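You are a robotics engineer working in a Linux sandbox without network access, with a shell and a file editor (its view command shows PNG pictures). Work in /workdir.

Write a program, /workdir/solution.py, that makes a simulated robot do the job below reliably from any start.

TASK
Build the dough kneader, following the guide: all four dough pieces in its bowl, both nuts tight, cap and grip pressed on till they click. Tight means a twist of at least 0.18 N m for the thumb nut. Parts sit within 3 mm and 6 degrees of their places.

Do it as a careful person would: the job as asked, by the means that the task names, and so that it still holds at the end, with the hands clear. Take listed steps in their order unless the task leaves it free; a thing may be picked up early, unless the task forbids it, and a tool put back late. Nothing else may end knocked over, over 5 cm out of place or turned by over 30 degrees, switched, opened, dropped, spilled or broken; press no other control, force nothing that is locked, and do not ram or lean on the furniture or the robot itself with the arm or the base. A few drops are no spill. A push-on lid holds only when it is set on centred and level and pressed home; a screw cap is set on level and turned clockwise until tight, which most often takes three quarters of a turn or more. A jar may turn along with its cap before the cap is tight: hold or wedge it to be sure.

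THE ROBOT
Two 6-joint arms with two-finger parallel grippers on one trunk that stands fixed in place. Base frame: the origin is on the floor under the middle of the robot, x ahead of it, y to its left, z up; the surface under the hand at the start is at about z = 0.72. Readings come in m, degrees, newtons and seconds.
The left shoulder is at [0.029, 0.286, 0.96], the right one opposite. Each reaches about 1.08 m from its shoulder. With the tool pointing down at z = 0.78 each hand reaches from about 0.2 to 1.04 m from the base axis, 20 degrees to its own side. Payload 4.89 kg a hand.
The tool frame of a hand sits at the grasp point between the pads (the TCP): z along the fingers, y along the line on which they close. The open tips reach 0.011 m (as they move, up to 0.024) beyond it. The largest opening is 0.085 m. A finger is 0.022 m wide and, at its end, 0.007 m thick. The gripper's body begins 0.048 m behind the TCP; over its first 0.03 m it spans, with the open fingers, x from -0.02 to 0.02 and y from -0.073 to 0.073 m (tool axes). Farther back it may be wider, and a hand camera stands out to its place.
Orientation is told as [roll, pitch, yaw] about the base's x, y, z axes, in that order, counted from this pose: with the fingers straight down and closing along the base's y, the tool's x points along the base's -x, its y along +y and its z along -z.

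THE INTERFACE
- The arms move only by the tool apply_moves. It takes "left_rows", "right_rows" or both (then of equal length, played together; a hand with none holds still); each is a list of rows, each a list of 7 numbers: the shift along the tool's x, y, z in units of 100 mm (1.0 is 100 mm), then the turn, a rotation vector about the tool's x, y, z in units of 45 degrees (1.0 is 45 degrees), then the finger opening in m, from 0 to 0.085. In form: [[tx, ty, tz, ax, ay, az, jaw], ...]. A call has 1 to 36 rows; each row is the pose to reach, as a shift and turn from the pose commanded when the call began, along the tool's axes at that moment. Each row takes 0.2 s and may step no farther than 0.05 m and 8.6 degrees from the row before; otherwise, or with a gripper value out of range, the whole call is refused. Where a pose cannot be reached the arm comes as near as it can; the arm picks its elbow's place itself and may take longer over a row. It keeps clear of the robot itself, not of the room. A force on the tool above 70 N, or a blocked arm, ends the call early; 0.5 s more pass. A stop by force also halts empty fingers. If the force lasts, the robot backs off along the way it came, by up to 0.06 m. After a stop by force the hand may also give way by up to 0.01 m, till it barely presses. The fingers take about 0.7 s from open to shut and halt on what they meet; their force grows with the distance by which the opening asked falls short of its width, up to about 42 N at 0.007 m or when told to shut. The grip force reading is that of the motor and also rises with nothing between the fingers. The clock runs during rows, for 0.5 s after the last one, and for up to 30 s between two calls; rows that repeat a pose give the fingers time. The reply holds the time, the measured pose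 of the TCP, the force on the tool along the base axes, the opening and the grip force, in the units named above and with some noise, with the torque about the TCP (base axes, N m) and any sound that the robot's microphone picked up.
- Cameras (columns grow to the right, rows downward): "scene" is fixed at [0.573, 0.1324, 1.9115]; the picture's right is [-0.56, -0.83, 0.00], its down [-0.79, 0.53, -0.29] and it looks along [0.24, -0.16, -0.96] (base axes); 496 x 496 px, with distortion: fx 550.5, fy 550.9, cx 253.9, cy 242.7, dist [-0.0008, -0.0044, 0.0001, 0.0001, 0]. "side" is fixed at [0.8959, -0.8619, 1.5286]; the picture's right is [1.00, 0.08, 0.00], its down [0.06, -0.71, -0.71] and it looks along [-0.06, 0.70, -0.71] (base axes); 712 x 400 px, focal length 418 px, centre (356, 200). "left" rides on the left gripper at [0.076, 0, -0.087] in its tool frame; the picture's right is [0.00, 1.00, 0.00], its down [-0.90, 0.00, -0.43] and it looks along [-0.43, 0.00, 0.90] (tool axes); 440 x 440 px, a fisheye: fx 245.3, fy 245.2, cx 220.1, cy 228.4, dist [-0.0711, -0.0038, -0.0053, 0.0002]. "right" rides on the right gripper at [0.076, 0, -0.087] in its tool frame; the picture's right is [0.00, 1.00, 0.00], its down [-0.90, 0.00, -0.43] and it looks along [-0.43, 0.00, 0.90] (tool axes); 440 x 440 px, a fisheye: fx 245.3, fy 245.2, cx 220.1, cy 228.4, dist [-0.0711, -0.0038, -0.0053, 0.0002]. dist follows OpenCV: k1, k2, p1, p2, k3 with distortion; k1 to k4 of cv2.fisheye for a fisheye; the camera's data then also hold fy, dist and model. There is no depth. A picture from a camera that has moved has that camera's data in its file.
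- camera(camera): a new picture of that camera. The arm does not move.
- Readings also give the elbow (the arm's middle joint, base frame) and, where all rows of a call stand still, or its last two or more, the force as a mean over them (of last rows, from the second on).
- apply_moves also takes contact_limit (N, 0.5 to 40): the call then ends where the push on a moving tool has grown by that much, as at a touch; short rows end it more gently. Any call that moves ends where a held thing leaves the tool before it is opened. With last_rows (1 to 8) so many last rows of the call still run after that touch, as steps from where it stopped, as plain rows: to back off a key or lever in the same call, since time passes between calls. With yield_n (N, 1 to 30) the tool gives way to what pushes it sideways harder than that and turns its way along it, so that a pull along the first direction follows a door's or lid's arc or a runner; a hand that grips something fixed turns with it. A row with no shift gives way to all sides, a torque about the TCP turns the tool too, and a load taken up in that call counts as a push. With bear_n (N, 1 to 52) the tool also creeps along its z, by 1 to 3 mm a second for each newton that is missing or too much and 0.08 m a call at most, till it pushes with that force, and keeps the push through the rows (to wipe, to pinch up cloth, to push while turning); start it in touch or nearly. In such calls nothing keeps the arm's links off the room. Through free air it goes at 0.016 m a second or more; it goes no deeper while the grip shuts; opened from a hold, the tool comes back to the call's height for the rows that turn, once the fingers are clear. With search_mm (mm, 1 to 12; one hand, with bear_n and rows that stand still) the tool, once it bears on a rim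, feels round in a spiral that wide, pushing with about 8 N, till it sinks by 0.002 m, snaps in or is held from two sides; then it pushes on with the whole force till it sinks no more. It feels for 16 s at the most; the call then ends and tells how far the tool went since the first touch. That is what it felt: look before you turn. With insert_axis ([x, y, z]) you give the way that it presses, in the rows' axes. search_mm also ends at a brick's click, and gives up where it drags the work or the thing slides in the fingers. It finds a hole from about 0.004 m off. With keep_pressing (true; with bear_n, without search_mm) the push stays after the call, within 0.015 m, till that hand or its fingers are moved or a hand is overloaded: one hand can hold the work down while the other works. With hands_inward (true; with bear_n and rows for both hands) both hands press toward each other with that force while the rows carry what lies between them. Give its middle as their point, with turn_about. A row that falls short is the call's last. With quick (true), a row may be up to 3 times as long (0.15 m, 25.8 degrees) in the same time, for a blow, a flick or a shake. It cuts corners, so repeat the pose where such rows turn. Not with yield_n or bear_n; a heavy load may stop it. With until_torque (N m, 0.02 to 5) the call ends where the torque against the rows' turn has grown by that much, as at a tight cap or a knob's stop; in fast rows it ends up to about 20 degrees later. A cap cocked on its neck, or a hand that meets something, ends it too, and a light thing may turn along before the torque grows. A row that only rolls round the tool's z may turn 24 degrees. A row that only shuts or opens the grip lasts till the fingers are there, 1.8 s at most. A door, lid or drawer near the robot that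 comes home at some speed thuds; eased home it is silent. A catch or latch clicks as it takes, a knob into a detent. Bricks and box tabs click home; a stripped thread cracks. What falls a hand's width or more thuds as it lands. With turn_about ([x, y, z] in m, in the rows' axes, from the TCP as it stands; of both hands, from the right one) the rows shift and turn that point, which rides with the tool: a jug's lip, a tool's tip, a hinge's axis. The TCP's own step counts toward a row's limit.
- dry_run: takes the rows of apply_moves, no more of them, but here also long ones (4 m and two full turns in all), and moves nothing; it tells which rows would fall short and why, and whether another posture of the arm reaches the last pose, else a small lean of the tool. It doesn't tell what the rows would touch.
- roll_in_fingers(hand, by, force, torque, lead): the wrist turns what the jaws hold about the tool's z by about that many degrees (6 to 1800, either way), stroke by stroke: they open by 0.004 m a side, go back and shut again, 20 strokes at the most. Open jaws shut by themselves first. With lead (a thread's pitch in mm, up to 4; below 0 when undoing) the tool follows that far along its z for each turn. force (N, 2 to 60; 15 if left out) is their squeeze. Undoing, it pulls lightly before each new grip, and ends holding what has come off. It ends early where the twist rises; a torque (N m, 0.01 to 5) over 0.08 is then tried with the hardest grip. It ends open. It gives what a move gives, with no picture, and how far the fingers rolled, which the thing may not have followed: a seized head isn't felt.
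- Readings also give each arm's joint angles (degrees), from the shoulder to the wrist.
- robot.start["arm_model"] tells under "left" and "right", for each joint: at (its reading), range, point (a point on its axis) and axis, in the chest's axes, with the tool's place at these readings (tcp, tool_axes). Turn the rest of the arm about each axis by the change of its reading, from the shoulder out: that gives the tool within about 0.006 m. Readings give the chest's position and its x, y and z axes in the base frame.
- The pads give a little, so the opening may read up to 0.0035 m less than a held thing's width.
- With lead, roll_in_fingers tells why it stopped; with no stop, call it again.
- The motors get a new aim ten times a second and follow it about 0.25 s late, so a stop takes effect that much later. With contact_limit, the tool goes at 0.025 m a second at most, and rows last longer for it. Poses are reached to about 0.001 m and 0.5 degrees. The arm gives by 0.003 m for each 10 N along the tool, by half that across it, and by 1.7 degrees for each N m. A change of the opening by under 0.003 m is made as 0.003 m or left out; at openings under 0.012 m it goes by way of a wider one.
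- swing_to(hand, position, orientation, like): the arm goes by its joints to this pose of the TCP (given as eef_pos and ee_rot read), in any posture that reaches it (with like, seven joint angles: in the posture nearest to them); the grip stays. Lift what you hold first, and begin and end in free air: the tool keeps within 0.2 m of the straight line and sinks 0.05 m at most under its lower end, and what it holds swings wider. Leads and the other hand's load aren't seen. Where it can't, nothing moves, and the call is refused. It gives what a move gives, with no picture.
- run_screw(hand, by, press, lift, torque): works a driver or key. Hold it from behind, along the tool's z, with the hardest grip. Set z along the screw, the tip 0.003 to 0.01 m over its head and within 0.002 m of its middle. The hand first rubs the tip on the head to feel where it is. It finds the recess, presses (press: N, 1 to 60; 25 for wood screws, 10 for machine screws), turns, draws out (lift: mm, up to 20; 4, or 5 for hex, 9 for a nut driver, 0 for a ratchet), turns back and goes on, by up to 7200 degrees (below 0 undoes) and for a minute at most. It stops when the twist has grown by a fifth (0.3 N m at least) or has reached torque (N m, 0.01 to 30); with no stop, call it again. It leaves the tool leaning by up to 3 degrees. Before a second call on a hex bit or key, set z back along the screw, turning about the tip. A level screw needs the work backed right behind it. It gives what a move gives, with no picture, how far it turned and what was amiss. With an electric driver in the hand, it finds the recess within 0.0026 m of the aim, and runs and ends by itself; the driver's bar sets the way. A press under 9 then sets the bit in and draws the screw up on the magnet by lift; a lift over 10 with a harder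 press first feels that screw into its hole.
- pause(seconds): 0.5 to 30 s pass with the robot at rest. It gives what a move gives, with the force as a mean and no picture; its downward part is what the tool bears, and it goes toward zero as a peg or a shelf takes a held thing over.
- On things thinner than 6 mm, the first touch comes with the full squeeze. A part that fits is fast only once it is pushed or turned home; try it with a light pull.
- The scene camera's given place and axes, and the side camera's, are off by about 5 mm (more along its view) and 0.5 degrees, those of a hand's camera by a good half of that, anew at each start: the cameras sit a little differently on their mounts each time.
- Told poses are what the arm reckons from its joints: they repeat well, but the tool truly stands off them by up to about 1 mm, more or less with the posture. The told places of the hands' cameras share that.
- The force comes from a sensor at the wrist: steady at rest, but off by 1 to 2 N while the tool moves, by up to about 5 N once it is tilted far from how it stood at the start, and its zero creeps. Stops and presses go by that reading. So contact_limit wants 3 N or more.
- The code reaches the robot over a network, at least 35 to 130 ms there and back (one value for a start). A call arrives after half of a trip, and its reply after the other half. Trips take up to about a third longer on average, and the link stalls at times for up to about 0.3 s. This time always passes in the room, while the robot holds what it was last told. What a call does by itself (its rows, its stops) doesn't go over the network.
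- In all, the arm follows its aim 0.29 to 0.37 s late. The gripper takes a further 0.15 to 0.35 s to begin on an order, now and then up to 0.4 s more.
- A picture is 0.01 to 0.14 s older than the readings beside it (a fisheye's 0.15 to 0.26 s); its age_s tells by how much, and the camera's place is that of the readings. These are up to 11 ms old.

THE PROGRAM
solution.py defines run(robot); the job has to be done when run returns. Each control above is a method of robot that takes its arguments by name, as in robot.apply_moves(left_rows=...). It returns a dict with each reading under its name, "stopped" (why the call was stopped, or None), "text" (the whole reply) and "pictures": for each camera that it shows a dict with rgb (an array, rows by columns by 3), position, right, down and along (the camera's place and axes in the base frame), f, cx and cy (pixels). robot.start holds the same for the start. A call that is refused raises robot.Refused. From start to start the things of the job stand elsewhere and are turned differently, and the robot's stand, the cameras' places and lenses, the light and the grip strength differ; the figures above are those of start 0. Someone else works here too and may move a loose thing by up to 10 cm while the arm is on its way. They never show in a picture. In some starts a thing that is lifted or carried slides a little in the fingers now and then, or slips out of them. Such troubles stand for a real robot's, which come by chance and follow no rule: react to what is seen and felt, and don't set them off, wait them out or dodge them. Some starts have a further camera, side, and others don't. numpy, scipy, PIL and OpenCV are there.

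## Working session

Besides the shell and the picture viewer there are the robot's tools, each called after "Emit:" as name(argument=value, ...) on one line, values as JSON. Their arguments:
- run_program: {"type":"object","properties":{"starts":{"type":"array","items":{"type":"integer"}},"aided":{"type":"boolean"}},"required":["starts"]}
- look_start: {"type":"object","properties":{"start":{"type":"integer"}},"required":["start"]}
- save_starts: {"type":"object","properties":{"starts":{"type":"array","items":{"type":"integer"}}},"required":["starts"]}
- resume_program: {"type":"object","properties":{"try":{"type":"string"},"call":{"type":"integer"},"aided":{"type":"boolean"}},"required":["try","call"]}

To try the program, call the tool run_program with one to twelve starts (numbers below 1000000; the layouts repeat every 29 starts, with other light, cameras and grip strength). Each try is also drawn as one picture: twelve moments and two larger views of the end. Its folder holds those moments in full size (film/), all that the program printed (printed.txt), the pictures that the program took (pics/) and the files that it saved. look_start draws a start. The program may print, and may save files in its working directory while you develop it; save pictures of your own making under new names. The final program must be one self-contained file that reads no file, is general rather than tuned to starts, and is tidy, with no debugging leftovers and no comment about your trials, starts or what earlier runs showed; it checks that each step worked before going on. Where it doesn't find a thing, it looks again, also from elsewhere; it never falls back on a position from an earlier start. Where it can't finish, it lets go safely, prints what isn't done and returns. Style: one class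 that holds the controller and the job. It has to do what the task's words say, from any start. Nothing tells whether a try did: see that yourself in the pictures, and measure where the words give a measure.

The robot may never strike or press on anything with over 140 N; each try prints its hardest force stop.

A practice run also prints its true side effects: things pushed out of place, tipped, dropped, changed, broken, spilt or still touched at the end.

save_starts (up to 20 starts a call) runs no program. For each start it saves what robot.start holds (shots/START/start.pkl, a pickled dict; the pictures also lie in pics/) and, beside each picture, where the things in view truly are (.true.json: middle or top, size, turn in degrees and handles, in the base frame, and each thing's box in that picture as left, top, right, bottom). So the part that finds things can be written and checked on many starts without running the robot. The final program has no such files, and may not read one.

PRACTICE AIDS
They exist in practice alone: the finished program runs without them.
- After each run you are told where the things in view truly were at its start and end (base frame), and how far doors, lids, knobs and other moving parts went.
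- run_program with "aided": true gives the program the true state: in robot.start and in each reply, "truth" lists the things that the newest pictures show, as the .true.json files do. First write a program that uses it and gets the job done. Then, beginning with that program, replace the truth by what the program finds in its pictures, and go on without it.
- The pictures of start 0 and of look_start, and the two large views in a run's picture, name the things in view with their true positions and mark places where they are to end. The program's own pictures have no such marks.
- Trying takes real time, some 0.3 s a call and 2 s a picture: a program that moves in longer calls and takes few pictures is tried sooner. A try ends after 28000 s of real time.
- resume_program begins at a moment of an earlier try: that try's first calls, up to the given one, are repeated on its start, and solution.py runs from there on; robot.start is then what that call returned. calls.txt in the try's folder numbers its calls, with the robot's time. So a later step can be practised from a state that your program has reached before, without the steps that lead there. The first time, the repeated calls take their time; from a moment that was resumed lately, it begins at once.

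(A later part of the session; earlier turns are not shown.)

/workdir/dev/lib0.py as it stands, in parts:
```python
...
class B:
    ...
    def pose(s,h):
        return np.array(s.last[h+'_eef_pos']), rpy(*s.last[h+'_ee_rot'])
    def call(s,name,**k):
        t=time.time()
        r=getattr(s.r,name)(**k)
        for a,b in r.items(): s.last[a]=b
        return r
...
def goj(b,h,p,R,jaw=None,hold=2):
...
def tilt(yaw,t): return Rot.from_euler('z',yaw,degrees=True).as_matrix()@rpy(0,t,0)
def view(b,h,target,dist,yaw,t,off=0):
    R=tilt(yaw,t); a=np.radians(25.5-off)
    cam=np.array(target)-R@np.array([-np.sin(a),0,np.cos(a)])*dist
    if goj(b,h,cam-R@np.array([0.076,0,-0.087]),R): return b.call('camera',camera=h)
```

View /workdir/v/a.png

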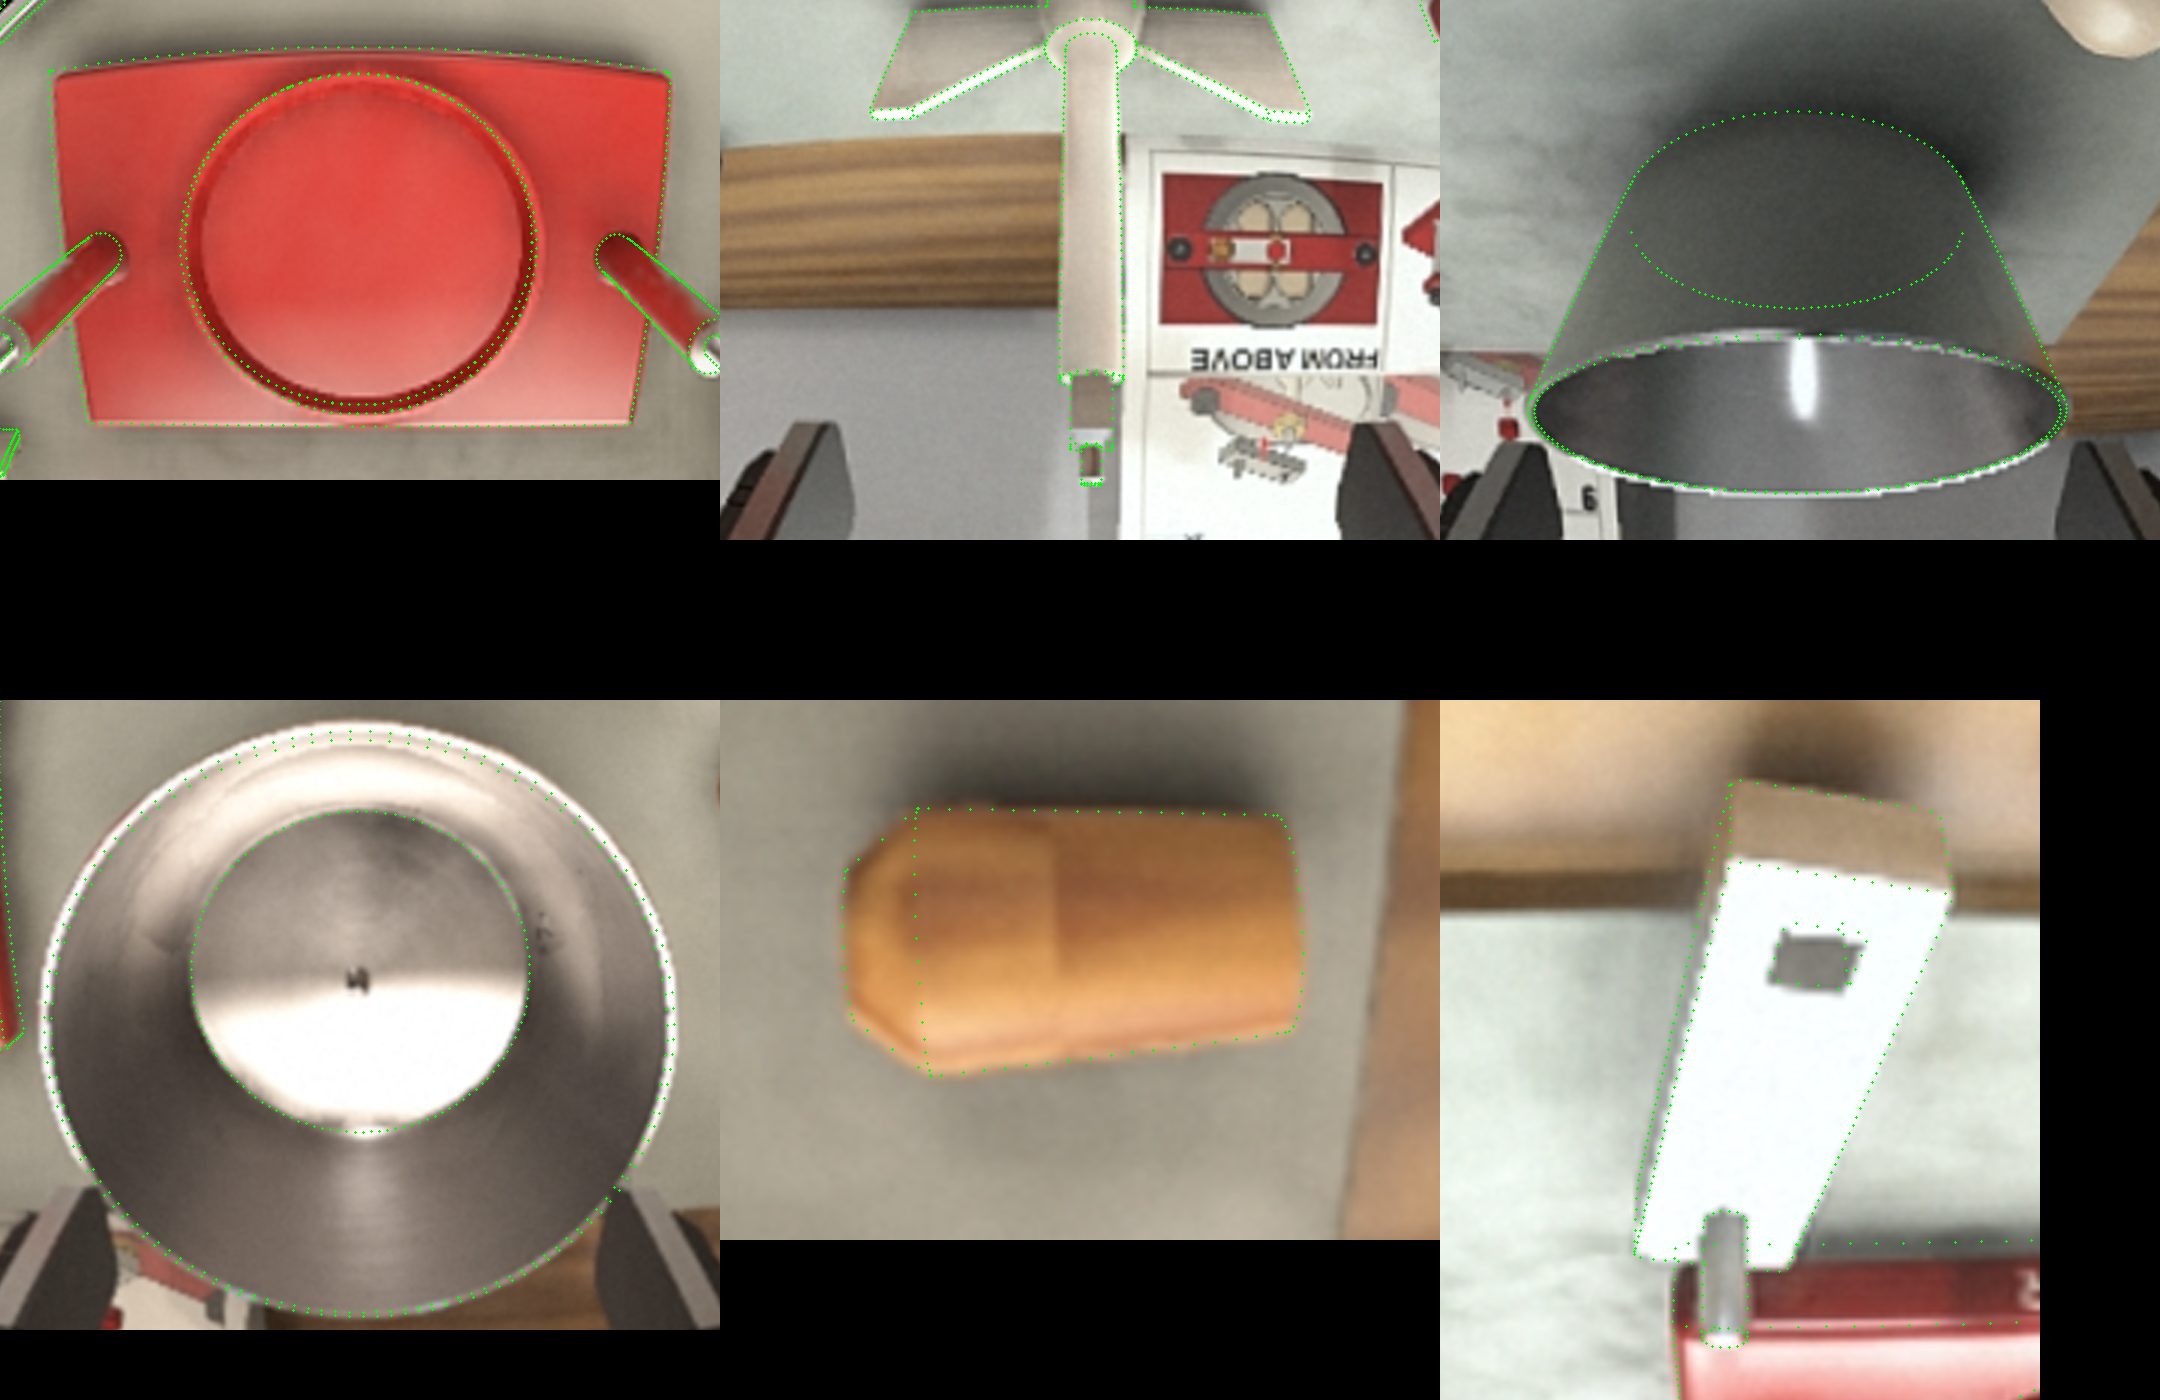

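```bash
cd /workdir; cat >> dev/lib0.py <<'E'
LOG=open('log.txt','w')
def print(*a): LOG.write(' '.join(str(x) for x in a)+'\n'); LOG.flush()
def st(b,h,tag='',r=None):
    L=b.last; extra=''
    if r is not None: extra=str(r['stopped'])+' | '+' | '.join(l for l in r['text'].split('\n') if not l.startswith(('left_','right_','chest','time_s','left joints','right joints','stopped')))
    print(tag,h,L['time_s'],L[h+'_eef_pos'],L[h+'_ee_rot'],'F',L[h+'_ft_force'],'T',L[h+'_torque'],'w',L[h+'_gripper_width'],L[h+'_finger_force'],extra)
def mv(b,h,p,R=None,jaw=None,step=0.04,hold=1,tag='mv',**k):
    rows=b.rows(h,p,R,jaw,step,hold=hold)
    if jaw is not None: b.jaw[h]=jaw
    r=b.call('apply_moves',**{h+'_rows':rows},**k); st(b,h,tag,r); return r
def to(b,h,p,R,jaw=None):
    goj(b,h,p,R,jaw)
def grip(b,h,w,n=5):
    b.jaw[h]=w; r=b.call('apply_moves',**{h+'_rows':[[0]*6+[w]]*n}); st(b,h,f'grip {w}',r); return r
def still(b,h,n=5,tag='still',**k):
    r=b.call('apply_moves',**{h+'_rows':[[0]*6+[b.jaw[h]]]*n},**k); st(b,h,tag+str(k),r); return r
def truth(b,name=None,show=True):
    r=b.call('camera',camera='scene'); T=[t for t in r['truth'] if name is None or t['name']==name]
    if show: print('TRUTH',[(t['name'],t['centre'],t.get('yaw'),t.get('tilt')) for t in T])
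    return T
def rel(b,h,d,**k): return mv(b,h,b.pose(h)[0]+np.array(d),**k)
E
cat > dev/e3.py <<'E'
def run(robot):
    b=B(robot); A=np.array
    h='right'
    for w in (0.085,0.05,0.03,0.0):
        to(b,h,[0.55,-0.35,0.755],tilt(0,0),jaw=w); grip(b,h,w)
        mv(b,h,[0.55,-0.35,0.72],step=0.002,contact_limit=3,hold=0,tag='touch'); still(b,h,3)
        rel(b,h,[0,0,0.01])
    to(b,h,[0.55,-0.35,0.95],tilt(0,0),jaw=0.05)
    # base by one post
    c=A([0.822,-0.206,0.729+0.100])
    to(b,h,c+[0,0,0.08],tilt(0,0)); mv(b,h,c); mv(b,h,c); grip(b,h,0); still(b,h,3)
    for k in range(3): rel(b,h,[0,0,0.01],hold=3); truth(b,'kneader base')
    b.call('camera',camera='side')
    mv(b,h,c+[-0.07,0,0.03],step=0.01); truth(b,'kneader base')
    mv(b,h,c+[-0.07,0,0.0],step=0.005,hold=3); truth(b,'kneader base')
    grip(b,h,0.05); rel(b,h,[0,0,0.1]); base=truth(b,'kneader base')[0]
    to(b,h,[0.55,-0.45,1.0],tilt(0,0),jaw=0.085)
    bc=A(base['centre'][:2]+[0.729])
    # bowl
    h='left'; w=A([0.882,0.155,0.729]); R=tilt(90,0)
    lean=Rot.from_euler('y',15.5,degrees=True).as_matrix(); R=lean.T@R
    off=A([-0.0815,0,0.075])
    to(b,h,w+off+[0,0,0.12],R,jaw=0.04); mv(b,h,w+off-R[:,2]*0.05); mv(b,h,w+off); mv(b,h,w+off); grip(b,h,0); truth(b,'kneader bowl')
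    rel(b,h,[0,0,0.03],hold=3); truth(b,'kneader bowl'); b.call('camera',camera=h)
    rel(b,h,[0,0,0.11],hold=3); truth(b,'kneader bowl')
    mv(b,h,bc+off+[0,0,0.145],step=0.02); mv(b,h,bc+off+[0,0,0.04],step=0.02); mv(b,h,bc+off+[0,0,0.04]);truth(b,'kneader bowl'); b.call('camera',camera=h)
    mv(b,h,bc+off+[0,0,0.01],step=0.002,contact_limit=4,hold=0); truth(b,'kneader bowl')
    grip(b,h,0.03); mv(b,h,b.pose(h)[0]-R[:,2]*0.08); truth(b)
    to(b,h,[0.55,0.3,1.0],tilt(0,0),jaw=0.085)
    # paddle
    h='right'; p=A([0.917,-0.325,0.729]); R=tilt(0,0); off=A([0,0,0.115])
    to(b,h,p+off+[0,0,0.06],R,jaw=0.05); mv(b,h,p+off); mv(b,h,p+off); grip(b,h,0); b.call('camera',camera=h)
    mv(b,h,p+off+[-0.03,0,0.05]);mv(b,h,p+off+[-0.06,0,0.16]); truth(b,'dough paddle'); b.call('camera',camera=h)
    mv(b,h,[0.6,-0.2,1.05]); view(b,'left',[0.6,-0.2,0.95],0.2,-90,-80); view(b,'left',[0.6,-0.2,0.935],0.2,-90,-100); to(b,'left',[0.55,0.3,1.0],tilt(0,0))
    mv(b,h,bc+off+[0,0,0.2]); mv(b,h,bc+off+[0.003,0,0.05]); mv(b,h,bc+off+[0.003,0,0.05]); b.call('camera',camera=h)
    mv(b,h,bc+off+[0.003,0,0.015],step=0.002,contact_limit=3,hold=0); truth(b,'dough paddle')
    still(b,h,10,bear_n=8,search_mm=6); truth(b,'dough paddle')
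    grip(b,h,0.04); rel(b,h,[0,0,0.08]); truth(b)
    to(b,h,[0.55,-0.45,1.0],tilt(0,0),jaw=0.085)
    h='left'; d=A([0.699,0.142,0.729+0.028])
    to(b,h,d+[0,0,0.08],tilt(0,0),jaw=0.06); mv(b,h,d)
    for w in (0.046,0.043,0.040,0.037,0.034): grip(b,h,w); still(b,h,3)
    b.call('camera',camera=h)
    rel(b,h,[0,0,0.05]); truth(b,'dough piece'); mv(b,h,d+[0,0,0.001]); grip(b,h,0.06); rel(b,h,[0,0,0.05]); b.call('camera',camera=h)
    to(b,h,[0.55,0.3,1.0],tilt(0,0),jaw=0.085)
E
cat dev/lib0.py dev/e3.py > solution.py
```

```text
(no output)
```

Emit:
run_program(starts=[3], aided=true)

```text
start 3: the program ran to its end; ended at 180 s after 111 calls; force stops 0; side effects: none; picture: runs/006_start3/film.png
truly, at the start (base frame, m): kneader base middle [0.822, -0.1, 0.798], turned -90.0 degrees; kneader bowl middle [0.882, 0.155, 0.769], turned -90.0 degrees; dough paddle middle [0.917, -0.325, 0.797], turned -90.0 degrees; dough piece middle [0.728, 0.242, 0.745], turned 50.0 degrees; dough piece middle [0.659, 0.319, 0.745], turned -37.0 degrees; dough piece middle [0.699, 0.142, 0.745], turned 27.0 degrees; dough piece middle [0.61, -0.044, 0.736], turned 161.0 degrees; cross bar middle [0.79, -0.457, 0.735], turned 102.0 degrees; brass bush middle [0.686, -0.515, 0.739], turned -157.0 degrees; crank arm middle [0.687, -0.227, 0.747], turned 125.0 degrees; thumb nut middle [0.984, -0.401, 0.738], turned -169.0 degrees; thumb nut middle [0.962, -0.536, 0.738], turned 15.0 degrees; red cap middle [0.604, -0.583, 0.727], turned -98.0 degrees; wooden grip middle [0.806, 0.305, 0.741], turned 91.0 degrees; orange t-shirt middle [0.843, -0.696, 0.752], its own corners (two of the hem, then the upper outer ends) [[0.764, -0.7, 0.721], [0.836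, -0.692, 0.721], [0.892, -0.794, 0.721], [0.788, -0.619, 0.721]], the middle of its top edge [0.927, -0.718, 0.725], 21% lying open
truly, at the end (base frame, m): kneader base middle [0.786, -0.109, 0.804], turned -107.0 degrees; kneader bowl middle [0.787, -0.11, 0.795], turned -87.0 degrees; dough paddle middle [0.788, -0.109, 0.827], turned -86.0 degrees; dough piece middle [0.868, 0.24, 0.745], turned 13.0 degrees; dough piece middle [0.661, 0.319, 0.745], turned -37.0 degrees; dough piece middle [0.702, 0.142, 0.745], turned 28.0 degrees; dough piece middle [0.61, -0.044, 0.736], turned 161.0 degrees; cross bar middle [0.79, -0.458, 0.735], turned 101.0 degrees; brass bush middle [0.686, -0.515, 0.739], turned -157.0 degrees; crank arm middle [0.685, -0.225, 0.747], turned 127.0 degrees; thumb nut middle [0.984, -0.402, 0.738], turned -169.0 degrees; thumb nut middle [0.962, -0.537, 0.738], turned 15.0 degrees; red cap middle [0.604, -0.583, 0.727], turned -98.0 degrees; wooden grip middle [0.802, 0.304, 0.741], turned 169.0 degrees; napkin middle [0.611, 0.489, 0.72], its own corners [[0.478, 0.625, 0.721], [0.474, 0.365, 0.721], [0.737, 0.358, 0.721], [0.741, 0.618, 0.722]], 100% lying open
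```

```bash
cd /workdir; cut -c1-330 runs/006_start3/log.txt | grep -v ^goj | sed 's/\[//g; s/\]//g; s/, / /g' | head -90
```

```text
grip 0.085 right 4.4 0.5502 -0.35 0.7553 0.0 -0.1 0.0 F 0.2 -0.5 0.3 T 0.09 0.03 0.01 w 0.0853 0.1 None | 
touch right 7.9 0.5502 -0.3502 0.7311 0.0 -0.1 0.0 F 0.1 0.0 0.6 T -0.02 -0.01 0.01 w 0.0853 0.3 stopped in row 14 (right hand): the force on the tool changed by as much as was asked; the commanded pose now lies on the row's line as far along as the tool got | 
still{} right 9.2 0.5502 -0.3502 0.7311 0.0 -0.1 0.0 F -0.3 -0.1 0.7 T 0.01 -0.05 0.02 w 0.0853 0.6 None | 
mv right 10.3 0.5501 -0.3502 0.7405 0.0 -0.1 0.0 F -0.2 0.1 -0.5 T -0.01 -0.02 -0.01 w 0.0853 0.1 None | 
grip 0.05 right 13.4 0.55 -0.3499 0.7549 0.0 -0.1 0.0 F -0.2 0.0 -0.5 T 0.0 -0.02 -0.02 w 0.0505 0.0 None | 
touch right 15.8 0.5502 -0.3501 0.741 0.0 0.0 0.0 F 0.2 0.2 0.8 T -0.02 0.0 0.02 w 0.0505 0.1 stopped in row 10 (right hand): the force on the tool changed by as much as was asked; the commanded pose now lies on the row's line as far along as the tool got | 
still{} right 17.2 0.5502 -0.3501 0.741 0.0 -0.1 0.0 F -0.1 0.0 0.5 T -0.01 -0.02 0.02 w 0.0505 0.1 None | 
mv right 18.3 0.5499 -0.3501 0.7512 0.0 -0.1 0.0 F 0.1 -0.1 -0.4 T 0.01 0.02 -0.01 w 0.0505 0.1 None | 
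grip 0.03 right 21.3 0.5498 -0.3501 0.7551 0.0 -0.1 0.0 F 0.1 0.0 -0.4 T -0.01 0.03 -0.01 w 0.0305 0.1 None | 
touch right 23.5 0.5499 -0.3498 0.7437 0.0 0.0 0.0 F 0.4 -0.1 0.5 T 0.03 0.03 0.01 w 0.0305 0.1 stopped in row 8 (right hand): the force on the tool changed by as much as was asked; the commanded pose now lies on the row's line as far along as the tool got | 
still{} right 24.8 0.55 -0.3498 0.7437 0.0 -0.1 0.0 F 0.2 -0.2 0.2 T 0.04 0.03 0.0 w 0.0305 0.1 None | 
mv right 25.9 0.5499 -0.35 0.7535 0.0 -0.1 0.0 F 0.0 0.0 -0.5 T 0.0 0.0 -0.01 w 0.0305 0.1 None | 
grip 0.0 right 28.9 0.55 -0.35 0.7553 0.0 0.4 0.0 F -0.1 0.0 -0.4 T -0.01 -0.01 -0.02 w 0.0 30.9 None | 
touch right 31.1 0.5499 -0.35 0.7441 0.0 0.4 0.0 F 0.0 0.1 0.4 T 0.02 0.0 0.02 w 0.0 31.0 stopped in row 8 (right hand): the force on the tool changed by as much as was asked; the commanded pose now lies on the row's line as far along as the tool got | 
still{} right 32.4 0.5499 -0.3501 0.7441 0.0 0.4 0.0 F 0.0 -0.2 0.0 T 0.03 0.01 0.02 w 0.0 31.3 None | 
mv right 33.5 0.55 -0.35 0.754 0.0 0.4 0.0 F 0.2 -0.2 -0.4 T 0.03 0.03 0.0 w 0.0 31.3 None | 
mv right 39.6 0.8221 -0.2063 0.8293 0.0 0.2 0.0 F 0.2 0.2 0.3 T -0.04 0.03 0.01 w 0.05 0.2 None | 
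mv right 40.8 0.822 -0.2063 0.8294 0.0 0.1 0.0 F 0.5 0.1 0.3 T -0.02 0.07 0.01 w 0.05 0.1 None | 
grip 0 right 43.1 0.8221 -0.2062 0.8292 0.0 0.1 0.0 F 0.8 0.5 1.2 T 0.07 -0.08 0.11 w 0.0181 42.4 None | 
still{} right 44.4 0.8221 -0.2062 0.8292 0.0 0.1 0.0 F 0.3 0.7 2.6 T -0.03 0.08 -0.14 w 0.0181 41.5 None | 
mv right 45.9 0.821 -0.2054 0.8318 -0.3 0.4 0.0 F 1.0 2.8 -15.6 T -0.07 -0.01 -0.08 w 0.0181 41.1 None | 
TRUTH ('kneader base' 0.821 -0.1 0.799 -90.0 1)
mv right 47.5 0.8205 -0.2059 0.8392 -1.6 0.6 0.0 F 0.3 2.9 -19.6 T -0.88 -0.04 -0.03 w 0.0181 41.4 None | 
TRUTH ('kneader base' 0.821 -0.101 0.803 -90.0 2)
mv right 49.1 0.8215 -0.2062 0.858 -2.7 0.3 0.0 F -0.5 1.3 -22.8 T -1.46 -0.15 0.09 w 0.0208 41.1 None | 
TRUTH ('kneader base' 0.822 -0.104 0.812 -90.0 7)
mv right 51.6 0.7525 -0.2063 0.859 -0.2 0.4 0.0 F 1.8 1.1 -20.7 T -1.26 0.21 -0.08 w 0.0205 41.7 None | 
TRUTH ('kneader base' 0.783 -0.108 0.81 -107.0 6)
mv right 54.4 0.7545 -0.21 0.8462 -0.1 0.1 -0.5 F -0.8 -10.8 12.9 T -1.19 0.45 -0.25 w 0.0184 41.8 None | 
TRUTH ('kneader base' 0.785 -0.109 0.804 -107.0 3)
grip 0.05 right 58.0 0.7542 -0.2101 0.8467 0.0 0.1 -0.3 F 0.2 -0.1 0.1 T 0.01 0.03 -0.01 w 0.0497 0.0 None | 
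mv right 59.5 0.7517 -0.2059 0.9301 0.0 0.1 0.2 F 0.1 0.1 -0.5 T -0.02 0.0 -0.01 w 0.0497 0.0 None | 
TRUTH ('kneader base' 0.785 -0.109 0.804 -107.0 3)
mv left 67.4 0.7869 0.1546 0.8517 -15.6 0.2 89.9 F 0.5 -0.1 0.0 T 0.05 0.11 0.03 w 0.0405 0.0 None | 
mv left 68.7 0.8012 0.1558 0.8041 -15.5 0.2 89.9 F 0.2 0.0 -0.1 T 0.02 0.08 0.02 w 0.0405 0.1 None | 
mv left 69.8 0.8 0.1549 0.8043 -15.5 0.2 89.9 F 0.5 0.0 -0.1 T 0.03 0.11 0.02 w 0.0405 0.0 None | 
grip 0 left 72.1 0.8001 0.1549 0.8046 -15.6 0.2 89.9 F 0.9 0.2 0.5 T 0.0 0.06 0.01 w 0.0049 40.0 None | 
TRUTH ('kneader bowl' 0.881 0.155 0.769 -90.0 0)
mv left 73.7 0.7997 0.155 0.8344 -15.2 0.2 89.9 F 0.5 -0.1 -3.4 T 0.02 0.29 0.01 w 0.0049 40.1 None | 
TRUTH ('kneader bowl' 0.88 0.155 0.797 -90.0 1)
mv left 75.8 0.799 0.154 0.9444 -15.4 0.2 89.9 F 0.5 0.0 -3.4 T 0.03 0.29 0.0 w 0.0049 39.9 None | 
TRUTH ('kneader bowl' 0.879 0.154 0.907 -90.0 1)
mv left 79.6 0.704 -0.1087 0.9478 -15.4 0.2 89.9 F 0.6 0.3 -2.9 T -0.01 0.32 -0.01 w 0.0049 39.4 None | 
mv left 81.7 0.7043 -0.1086 0.8439 -15.4 0.2 89.9 F 0.4 -0.2 -2.4 T 0.05 0.31 0.04 w 0.0049 39.2 None | 
mv left 82.8 0.7035 -0.1092 0.8441 -15.4 0.2 89.9 F 0.5 0.1 -2.6 T 0.01 0.31 0.01 w 0.0049 39.8 None | 
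TRUTH ('kneader bowl' 0.784 -0.109 0.807 -90.0 1)
mv left 85.2 0.7035 -0.1088 0.8343 -15.5 0.3 89.9 F 0.5 -0.1 -1.4 T -0.01 0.25 0.01 w 0.0049 39.8 stopped in row 8 (left hand): the force on the tool changed by as much as was asked; the commanded pose now lies on the row's line as far along as the tool got | 
TRUTH ('kneader bowl' 0.784 -0.109 0.798 -90.0 1)
grip 0.03 left 87.3 0.7035 -0.1089 0.8343 -15.5 0.3 89.9 F 0.2 -0.3 -0.2 T 0.05 0.07 0.01 w 0.03 0.0 None | 
mv left 88.9 0.6818 -0.1095 0.9109 -15.5 0.3 89.9 F 0.7 -0.2 -1.1 T 0.06 0.1 0.0 w 0.03 0.0 None | 
TRUTH ('kneader base' 0.785 -0.109 0.804 -107.0 3) ('kneader bowl' 0.784 -0.109 0.795 -90.0 3) ('dough paddle' 0.917 -0.325 0.797 -90.0 0) ('dough piece' 0.728 0.242 0.745 50.0 0) ('dough piece' 0.659 0.319 0.745 -37.0 0) ('dough piece' 0.699 0.142 0.745 27.0 0) ('dough piece' 0
mv right 96.9 0.9169 -0.3256 0.844 0.1 -0.1 -0.2 F 0.1 -0.1 0.2 T 0.03 0.02 0.02 w 0.0505 0.1 None | 
mv right 98.0 0.917 -0.3243 0.8438 0.1 -0.1 -0.2 F -0.1 0.0 -0.3 T 0.0 -0.01 0.01 w 0.0505 0.0 None | 
grip 0 right 100.5 0.917 -0.3243 0.8437 0.1 -0.1 -0.2 F -0.1 -0.3 0.0 T 0.03 0.0 0.0 w 0.014 42.1 None | 
mv right 101.9 0.8871 -0.3251 0.8941 0.1 -0.1 -0.2 F 0.6 -0.3 -1.0 T 0.04 0.09 -0.01 w 0.014 42.2 None | 
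mv right 103.4 0.8574 -0.3255 1.004 0.1 -0.1 -0.2 F 0.3 -0.1 -1.4 T 0.01 0.04 -0.01 w 0.014 41.7 None | 
TRUTH ('dough paddle' 0.857 -0.325 0.957 -90.0 0)
mv right 106.1 0.5991 -0.2 1.0499 0.1 -0.1 -0.2 F 0.9 -0.7 -0.6 T 0.11 0.12 -0.01 w 0.014 42.3 None | 
STOP stopped in row 5 (left hand): the arm was blocked (forearm on something outside); the commanded pose is now the measured one
mv right 120.5 0.7842 -0.1089 1.0436 0.1 -0.1 -0.2 F 0.2 -0.1 -0.8 T 0.0 0.03 0.0 w 0.014 42.1 None | stops so far: 1
mv right 122.2 0.7883 -0.1088 0.8944 0.1 -0.1 -0.2 F 0.1 0.0 -0.7 T 0.0 0.01 0.01 w 0.014 42.1 None | stops so far: 1
mv right 123.3 0.7886 -0.1097 0.8942 0.1 -0.1 -0.2 F 0.4 0.0 -0.3 T 0.0 0.05 0.0 w 0.014 42.0 None | stops so far: 1
mv right 126.4 0.7876 -0.1091 0.8743 0.0 0.0 -0.2 F -0.4 -0.1 0.7 T -0.06 0.12 0.02 w 0.014 42.0 stopped in row 12 (right hand): the force on the tool changed by as much as was asked; the commanded pose now lies on the row's line as far along as the tool got | stops so far: 1
TRUTH ('dough paddle' 0.787 -0.109 0.828 -90.0 1)
still{'bear_n': 8 'search_mm': 6} right 143.8 0.7917 -0.1126 0.8738 0.8 -0.7 -0.7 F 1.1 4.3 8.2 T 0.3 -0.07 0.0 w 0.014 41.5 None | the right tool went since the first touch: 0.004 -0.0037 -0.0006 | stops so far: 1
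TRUTH ('dough paddle' 0.79 -0.112 0.828 -86.0 4)
grip 0.04 right 146.4 0.7916 -0.1127 0.8739 0.8 -0.7 -0.6 F 0.3 0.1 0.2 T -0.01 0.06 -0.01 w 0.0408 0.0 None | stops so far: 1
mv right 147.7 0.7918 -0.1148 0.9493 0.3 -0.2 -0.6 F 0.4 0.0 -0.6 T 0.0 0.06 -0.01 w 0.0408 0.1 None | stops so far: 1
TRUTH ('kneader base' 0.786 -0.109 0.804 -107.0 3) ('kneader bowl' 0.787 -0.11 0.795 -87.0 3) ('dough paddle' 0.788 -0.109 0.827 -86.0 3) ('dough piece' 0.868 0.24 0.745 13.0 0) ('dough piece' 0.661 0.319 0.745 -37.0 0) ('dough piece' 0.702 0.142 0.745 28.0 0) ('dough piece' 0.6
mv left 155.0 0.6996 0.142 0.7573 0.0 0.2 0.0 F -0.2 -0.1 0.1 T 0.01 0.0 0.01 w 0.0605 0.0 None | stops so far: 1
grip 0.046 left 157.1 0.6997 0.142 0.7573 0.0 0.2 0.0 F 0.1 -0.1 0.2 T 0.01 0.04 0.02 w 0.0464 0.1 None | stops so far: 1
still{} left 158.4 0.6997 0.142 0.7573 0.0 0.2 0.0 F -0.1 -0.2 0.2 T 0.03 0.01 0.0 w 0.0464 0.0 None | stops so far: 1
grip 0.043 left 160.1 0.6997 0.142 0.7573 0.0 0.2 0.0 F 0.0 -0.2 0.2 T 0.02 0.03 0.01 w 0.0432 0.0 None | stops so far: 1
still{} left 161.4 0.6996 0.142 0.7573 0.0 0.2 0.0 F 0.0 -0.2 0.2 T 0.03 0.01 0.02 w 0.0432 0.1 None | stops so far: 1
grip 0.04 left 163.1 0.6988 0.1419 0.7574 0.0 0.2 0.0 F 0.1 0.0 0.2 T 0.0 0.03 0.01 w 0.0405 0.0 None | stops so far: 1
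still{} left 164.4 0.6988 0.1419 0.7574 0.0 0.2 0.0 F 0.1 0.0 0.1 T 0.0 0.03 0.01 w 0.0405 0.1 None | stops so far: 1
grip 0.037 left 166.2 0.6988 0.1419 0.7578 0.1 0.1 0.0 F -0.1 0.1 0.8 T -0.01 0.03 0.01 w 0.0365 2.1 None | stops so far: 1
still{} left 167.5 0.6988 0.1419 0.7578 0.1 0.1 0.0 F -0.1 0.2 1.0 T -0.01 0.02 0.01 w 0.0367 2.0 None | stops so far: 1
grip 0.034 left 169.6 0.6989 0.142 0.7579 0.1 0.1 0.0 F -0.1 0.1 0.7 T -0.01 0.03 0.01 w 0.0348 3.5 None | stops so far: 1
still{} left 170.9 0.6989 0.1419 0.7579 0.1 0.1 0.0 F -0.1 0.1 0.8 T -0.01 0.02 0.01 w 0.0348 4.2 None | stops so far: 1
mv left 172.3 0.6995 0.1422 0.8074 0.1 0.1 0.0 F -0.1 0.0 -1.3 T 0.01 0.0 -0.03 w 0.0348 4.3 None | stops so far: 1
TRUTH ('dough piece' 0.868 0.24 0.745 13.0 0) ('dough piece' 0.661 0.319 0.745 -37.0 0) ('dough piece' 0.702 0.142 0.794 28.0 0) ('dough piece' 0.61 -0.044 0.736 161.0 0)
mv left 173.7 0.6987 0.142 0.758 0.1 0.1 0.0 F -0.1 -0.2 -0.4 T 0.04 0.0 0.01 w 0.0348 4.4 None | stops so far: 1
grip 0.06 left 176.0 0.6987 0.1421 0.7579 0.1 0.1 0.0 F 0.0 -0.1 -0.1 T 0.02 0.02 0.01 w 0.0599 0.1 None | stops so far: 1
mv left 177.3 0.6988 0.142 0.8079 0.1 0.1 0.0 F 0.4 -0.2 -0.9 T 0.03 0.06 -0.02 w 0.0599 0.1 None | stops so far: 1
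```

View /workdir/runs/006_start3/film.png

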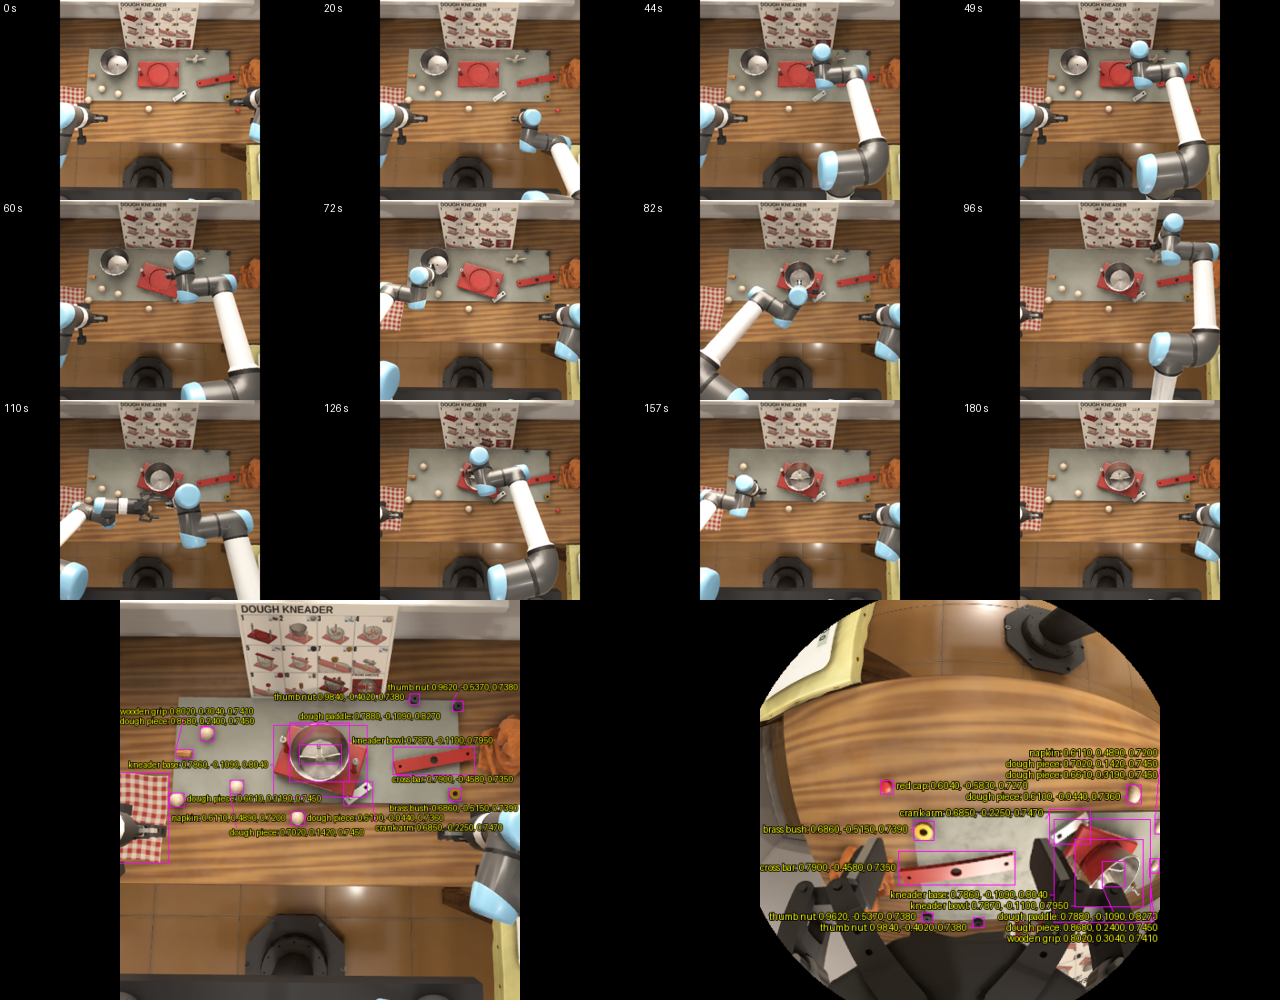

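```bash
cd /workdir; cat > dev/e4.py <<'E'
def to2(b,h,p,R=None,**k):
    mv(b,h,p,R,hold=2,**k); mv(b,h,p,R,hold=2,tag='fine')
def cen(b,name,z=None):
    t=truth(b,name)[0]; c=np.array(t['centre']); 
    if z is not None: c[2]=z
    return c,t['yaw']
def pick(b,h,c,yaw,w,t=0):
    R=tilt(yaw,t); to(b,h,c+[-0.03,0,0.13],R,jaw=w); mv(b,h,c-R[:,2]*0.04); to2(b,h,c,R); grip(b,h,0); b.call('camera',camera=h); mv(b,h,c+[-0.01,0,0.03]); mv(b,h,[c[0]-0.06,c[1],0.95])
def run(robot):
    b=B(robot); A=np.array
    h='right'
    c=A([0.822,-0.1,0.729])
    to(b,h,c+[-0.045,0,0.15],tilt(90,0),jaw=0.02); mv(b,h,c+[-0.040,0,0.05]); mv(b,h,c+[-0.040,0,0.03],step=0.002,contact_limit=3,hold=0); rel(b,h,[0,0,0.001])
    for k in range(4): rel(b,h,[-0.012,0,0],step=0.003); truth(b,'kneader base')
    rel(b,h,[0.012,0,0.0]); rel(b,h,[0,0,0.15]); to(b,h,[0.55,-0.45,1.0],tilt(0,0),jaw=0.085)
    bc,byaw=cen(b,'kneader base',0.729)
    h='left'; w=A([0.882,0.155,0.729]); R=tilt(90,0)
    lean=Rot.from_euler('y',15.5,degrees=True).as_matrix(); R=lean.T@R
    off=A([-0.0815,0,0.075])
    to(b,h,w+off+[0,0,0.12],R,jaw=0.04); mv(b,h,w+off-R[:,2]*0.05); to2(b,h,w+off); grip(b,h,0)
    rel(b,h,[0,0,0.14],hold=3)
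    mv(b,h,bc+off+[0,0,0.145],step=0.03); to2(b,h,bc+off+[0.001,0,0.04],step=0.02)
    mv(b,h,bc+off+[0.001,0,0.01],step=0.002,contact_limit=4,hold=0); truth(b,'kneader bowl')
    for d in ([0,1,0],[0,-1,0]):
        mv(b,h,b.pose(h)[0]+A(d)*0.012,step=0.001,contact_limit=5,hold=0,tag='side')
    mv(b,h,[*(bc+off+[0.001,0,0])[:2],b.pose(h)[0][2]])
    grip(b,h,0.03); mv(b,h,b.pose(h)[0]-R[:,2]*0.08); truth(b,'kneader bowl')
    view(b,h,bc+[0,0,0.03],0.24,0,-25)
    to(b,h,[0.55,0.3,1.0],tilt(0,0),jaw=0.085)
    h='right'; p=A([0.917,-0.325,0.729]); R=tilt(0,0); off=A([0,0,0.115])
    to(b,h,p+off+[0,0,0.06],R,jaw=0.05); to2(b,h,p+off); grip(b,h,0)
    mv(b,h,p+off+[-0.03,0,0.05]);mv(b,h,p+off+[-0.08,0,0.16])
    mv(b,h,[0.65,-0.15,1.1]); view(b,'left',[0.65,-0.15,0.99],0.22,-90,-80); to(b,'left',[0.55,0.3,1.0],tilt(0,0))
    mv(b,h,bc+off+[0,0,0.16]); to2(b,h,bc+off+[0.0,0.005,0.05])
    mv(b,h,bc+off+[0.0,0.005,0.015],step=0.001,contact_limit=3,hold=0,tag='5mm off'); truth(b,'dough paddle')
    to2(b,h,bc+off+[0.0,0.0,0.045]); mv(b,h,bc+off+[0.0,0.0,0.015],step=0.001,contact_limit=3,hold=0,tag='centre')
    grip(b,h,0.04); rel(b,h,[0,0,0.08]); truth(b)
    # bar
    c,yaw=cen(b,'cross bar',0.729); off=A([0,0,0.025])
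    pick(b,h,c+off,yaw-180,0.065); R=tilt(byaw,0); to(b,h,bc+off+[0,0,0.2],R); to2(b,h,bc+off+[0,0,0.145],R,step=0.01); b.call('camera',camera=h); truth(b,'cross bar')
    mv(b,h,bc+off+[0,0,0.11],step=0.002,contact_limit=4,hold=0,tag='bar down'); truth(b,'cross bar')
    if b.pose(h)[0][2]>0.729+0.025+0.12: still(b,h,10,bear_n=8,search_mm=3)
    grip(b,h,0.06); rel(b,h,[0,0,0.07]); b.call('camera',camera=h); truth(b)
    u=A([np.cos(np.radians(byaw)),np.sin(np.radians(byaw)),0])
    for c,s in ((A([0.984,-0.401,0.729]),1),):
        off=A([0,0,0.028])
        to(b,h,[0.85,-0.4,0.9],tilt(0,0),jaw=0.05); mv(b,h,c+[0,0,0.065]); to2(b,h,c+off); grip(b,h,0); b.call('camera',camera=h); mv(b,h,c+off+[0,0,0.02]); mv(b,h,[0.85,-0.4,0.95])
        t=bc+s*0.106*u
        mv(b,h,t+[0,0,0.22]); to2(b,h,t+off+[0,0,0.145]); b.call('camera',camera=h)
        mv(b,h,t+off+[0,0,0.12],step=0.001,contact_limit=3,hold=0,tag='nut down'); truth(b,'thumb nut')
        still(b,h,10,bear_n=8,search_mm=3); truth(b,'thumb nut')
        for k in range(5):
            r=b.call('roll_in_fingers',hand=h,by=720,lead=1.25,torque=0.25); st(b,h,'roll',r); truth(b,'thumb nut')
E
cat dev/lib0.py dev/e4.py > solution.py
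```

```text
(no output)
```

Emit:
run_program(starts=[3], aided=true)

```text
start 3: the program ran to its end; ended at 364 s after 103 calls; force stops 0; side effects: none; picture: runs/007_start3/film.png
truly, at the start (base frame, m): kneader base middle [0.822, -0.1, 0.798], turned -90.0 degrees; kneader bowl middle [0.882, 0.155, 0.769], turned -90.0 degrees; dough paddle middle [0.917, -0.325, 0.797], turned -90.0 degrees; dough piece middle [0.728, 0.242, 0.745], turned 50.0 degrees; dough piece middle [0.659, 0.319, 0.745], turned -37.0 degrees; dough piece middle [0.699, 0.142, 0.745], turned 27.0 degrees; dough piece middle [0.61, -0.044, 0.736], turned 161.0 degrees; cross bar middle [0.79, -0.457, 0.735], turned 102.0 degrees; brass bush middle [0.686, -0.515, 0.739], turned -157.0 degrees; crank arm middle [0.687, -0.227, 0.747], turned 125.0 degrees; thumb nut middle [0.984, -0.401, 0.738], turned -169.0 degrees; thumb nut middle [0.962, -0.536, 0.738], turned 15.0 degrees; red cap middle [0.604, -0.583, 0.727], turned -98.0 degrees; wooden grip middle [0.806, 0.305, 0.741], turned 91.0 degrees; orange t-shirt middle [0.843, -0.696, 0.752], its own corners (two of the hem, then the upper outer ends) [[0.764, -0.7, 0.721], [0.836, -0.692, 0.721], [0.892, -0.794, 0.721], [0.788, -0.619, 0.721]], the middle of its top edge [0.927, -0.718, 0.725], 21% lying open
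truly, at the end (base frame, m): kneader base middle [0.817, -0.1, 0.798], turned -90.0 degrees; kneader bowl middle [0.817, -0.1, 0.789], turned -90.0 degrees; dough paddle middle [0.817, -0.1, 0.821], turned -90.0 degrees; dough piece middle [0.728, 0.242, 0.745], turned 50.0 degrees; dough piece middle [0.659, 0.319, 0.745], turned -37.0 degrees; dough piece middle [0.699, 0.142, 0.745], turned 27.0 degrees; dough piece middle [0.61, -0.044, 0.736], turned 161.0 degrees; cross bar middle [0.817, -0.101, 0.849], turned 90.0 degrees; brass bush middle [0.686, -0.515, 0.739], turned -157.0 degrees; crank arm middle [0.687, -0.227, 0.747], turned 125.0 degrees; thumb nut middle [0.817, -0.206, 0.864], turned -177.0 degrees; thumb nut middle [0.962, -0.536, 0.738], turned 15.0 degrees; red cap middle [0.604, -0.583, 0.727], turned -98.0 degrees; wooden grip middle [0.8, 0.305, 0.741], turned 170.0 degrees; grey work board middle [0.822, -0.1, 0.724], turned -90.0 degrees; kneader guide middle [1.086, -0.1, 0.853], turned -90.0 degrees
```

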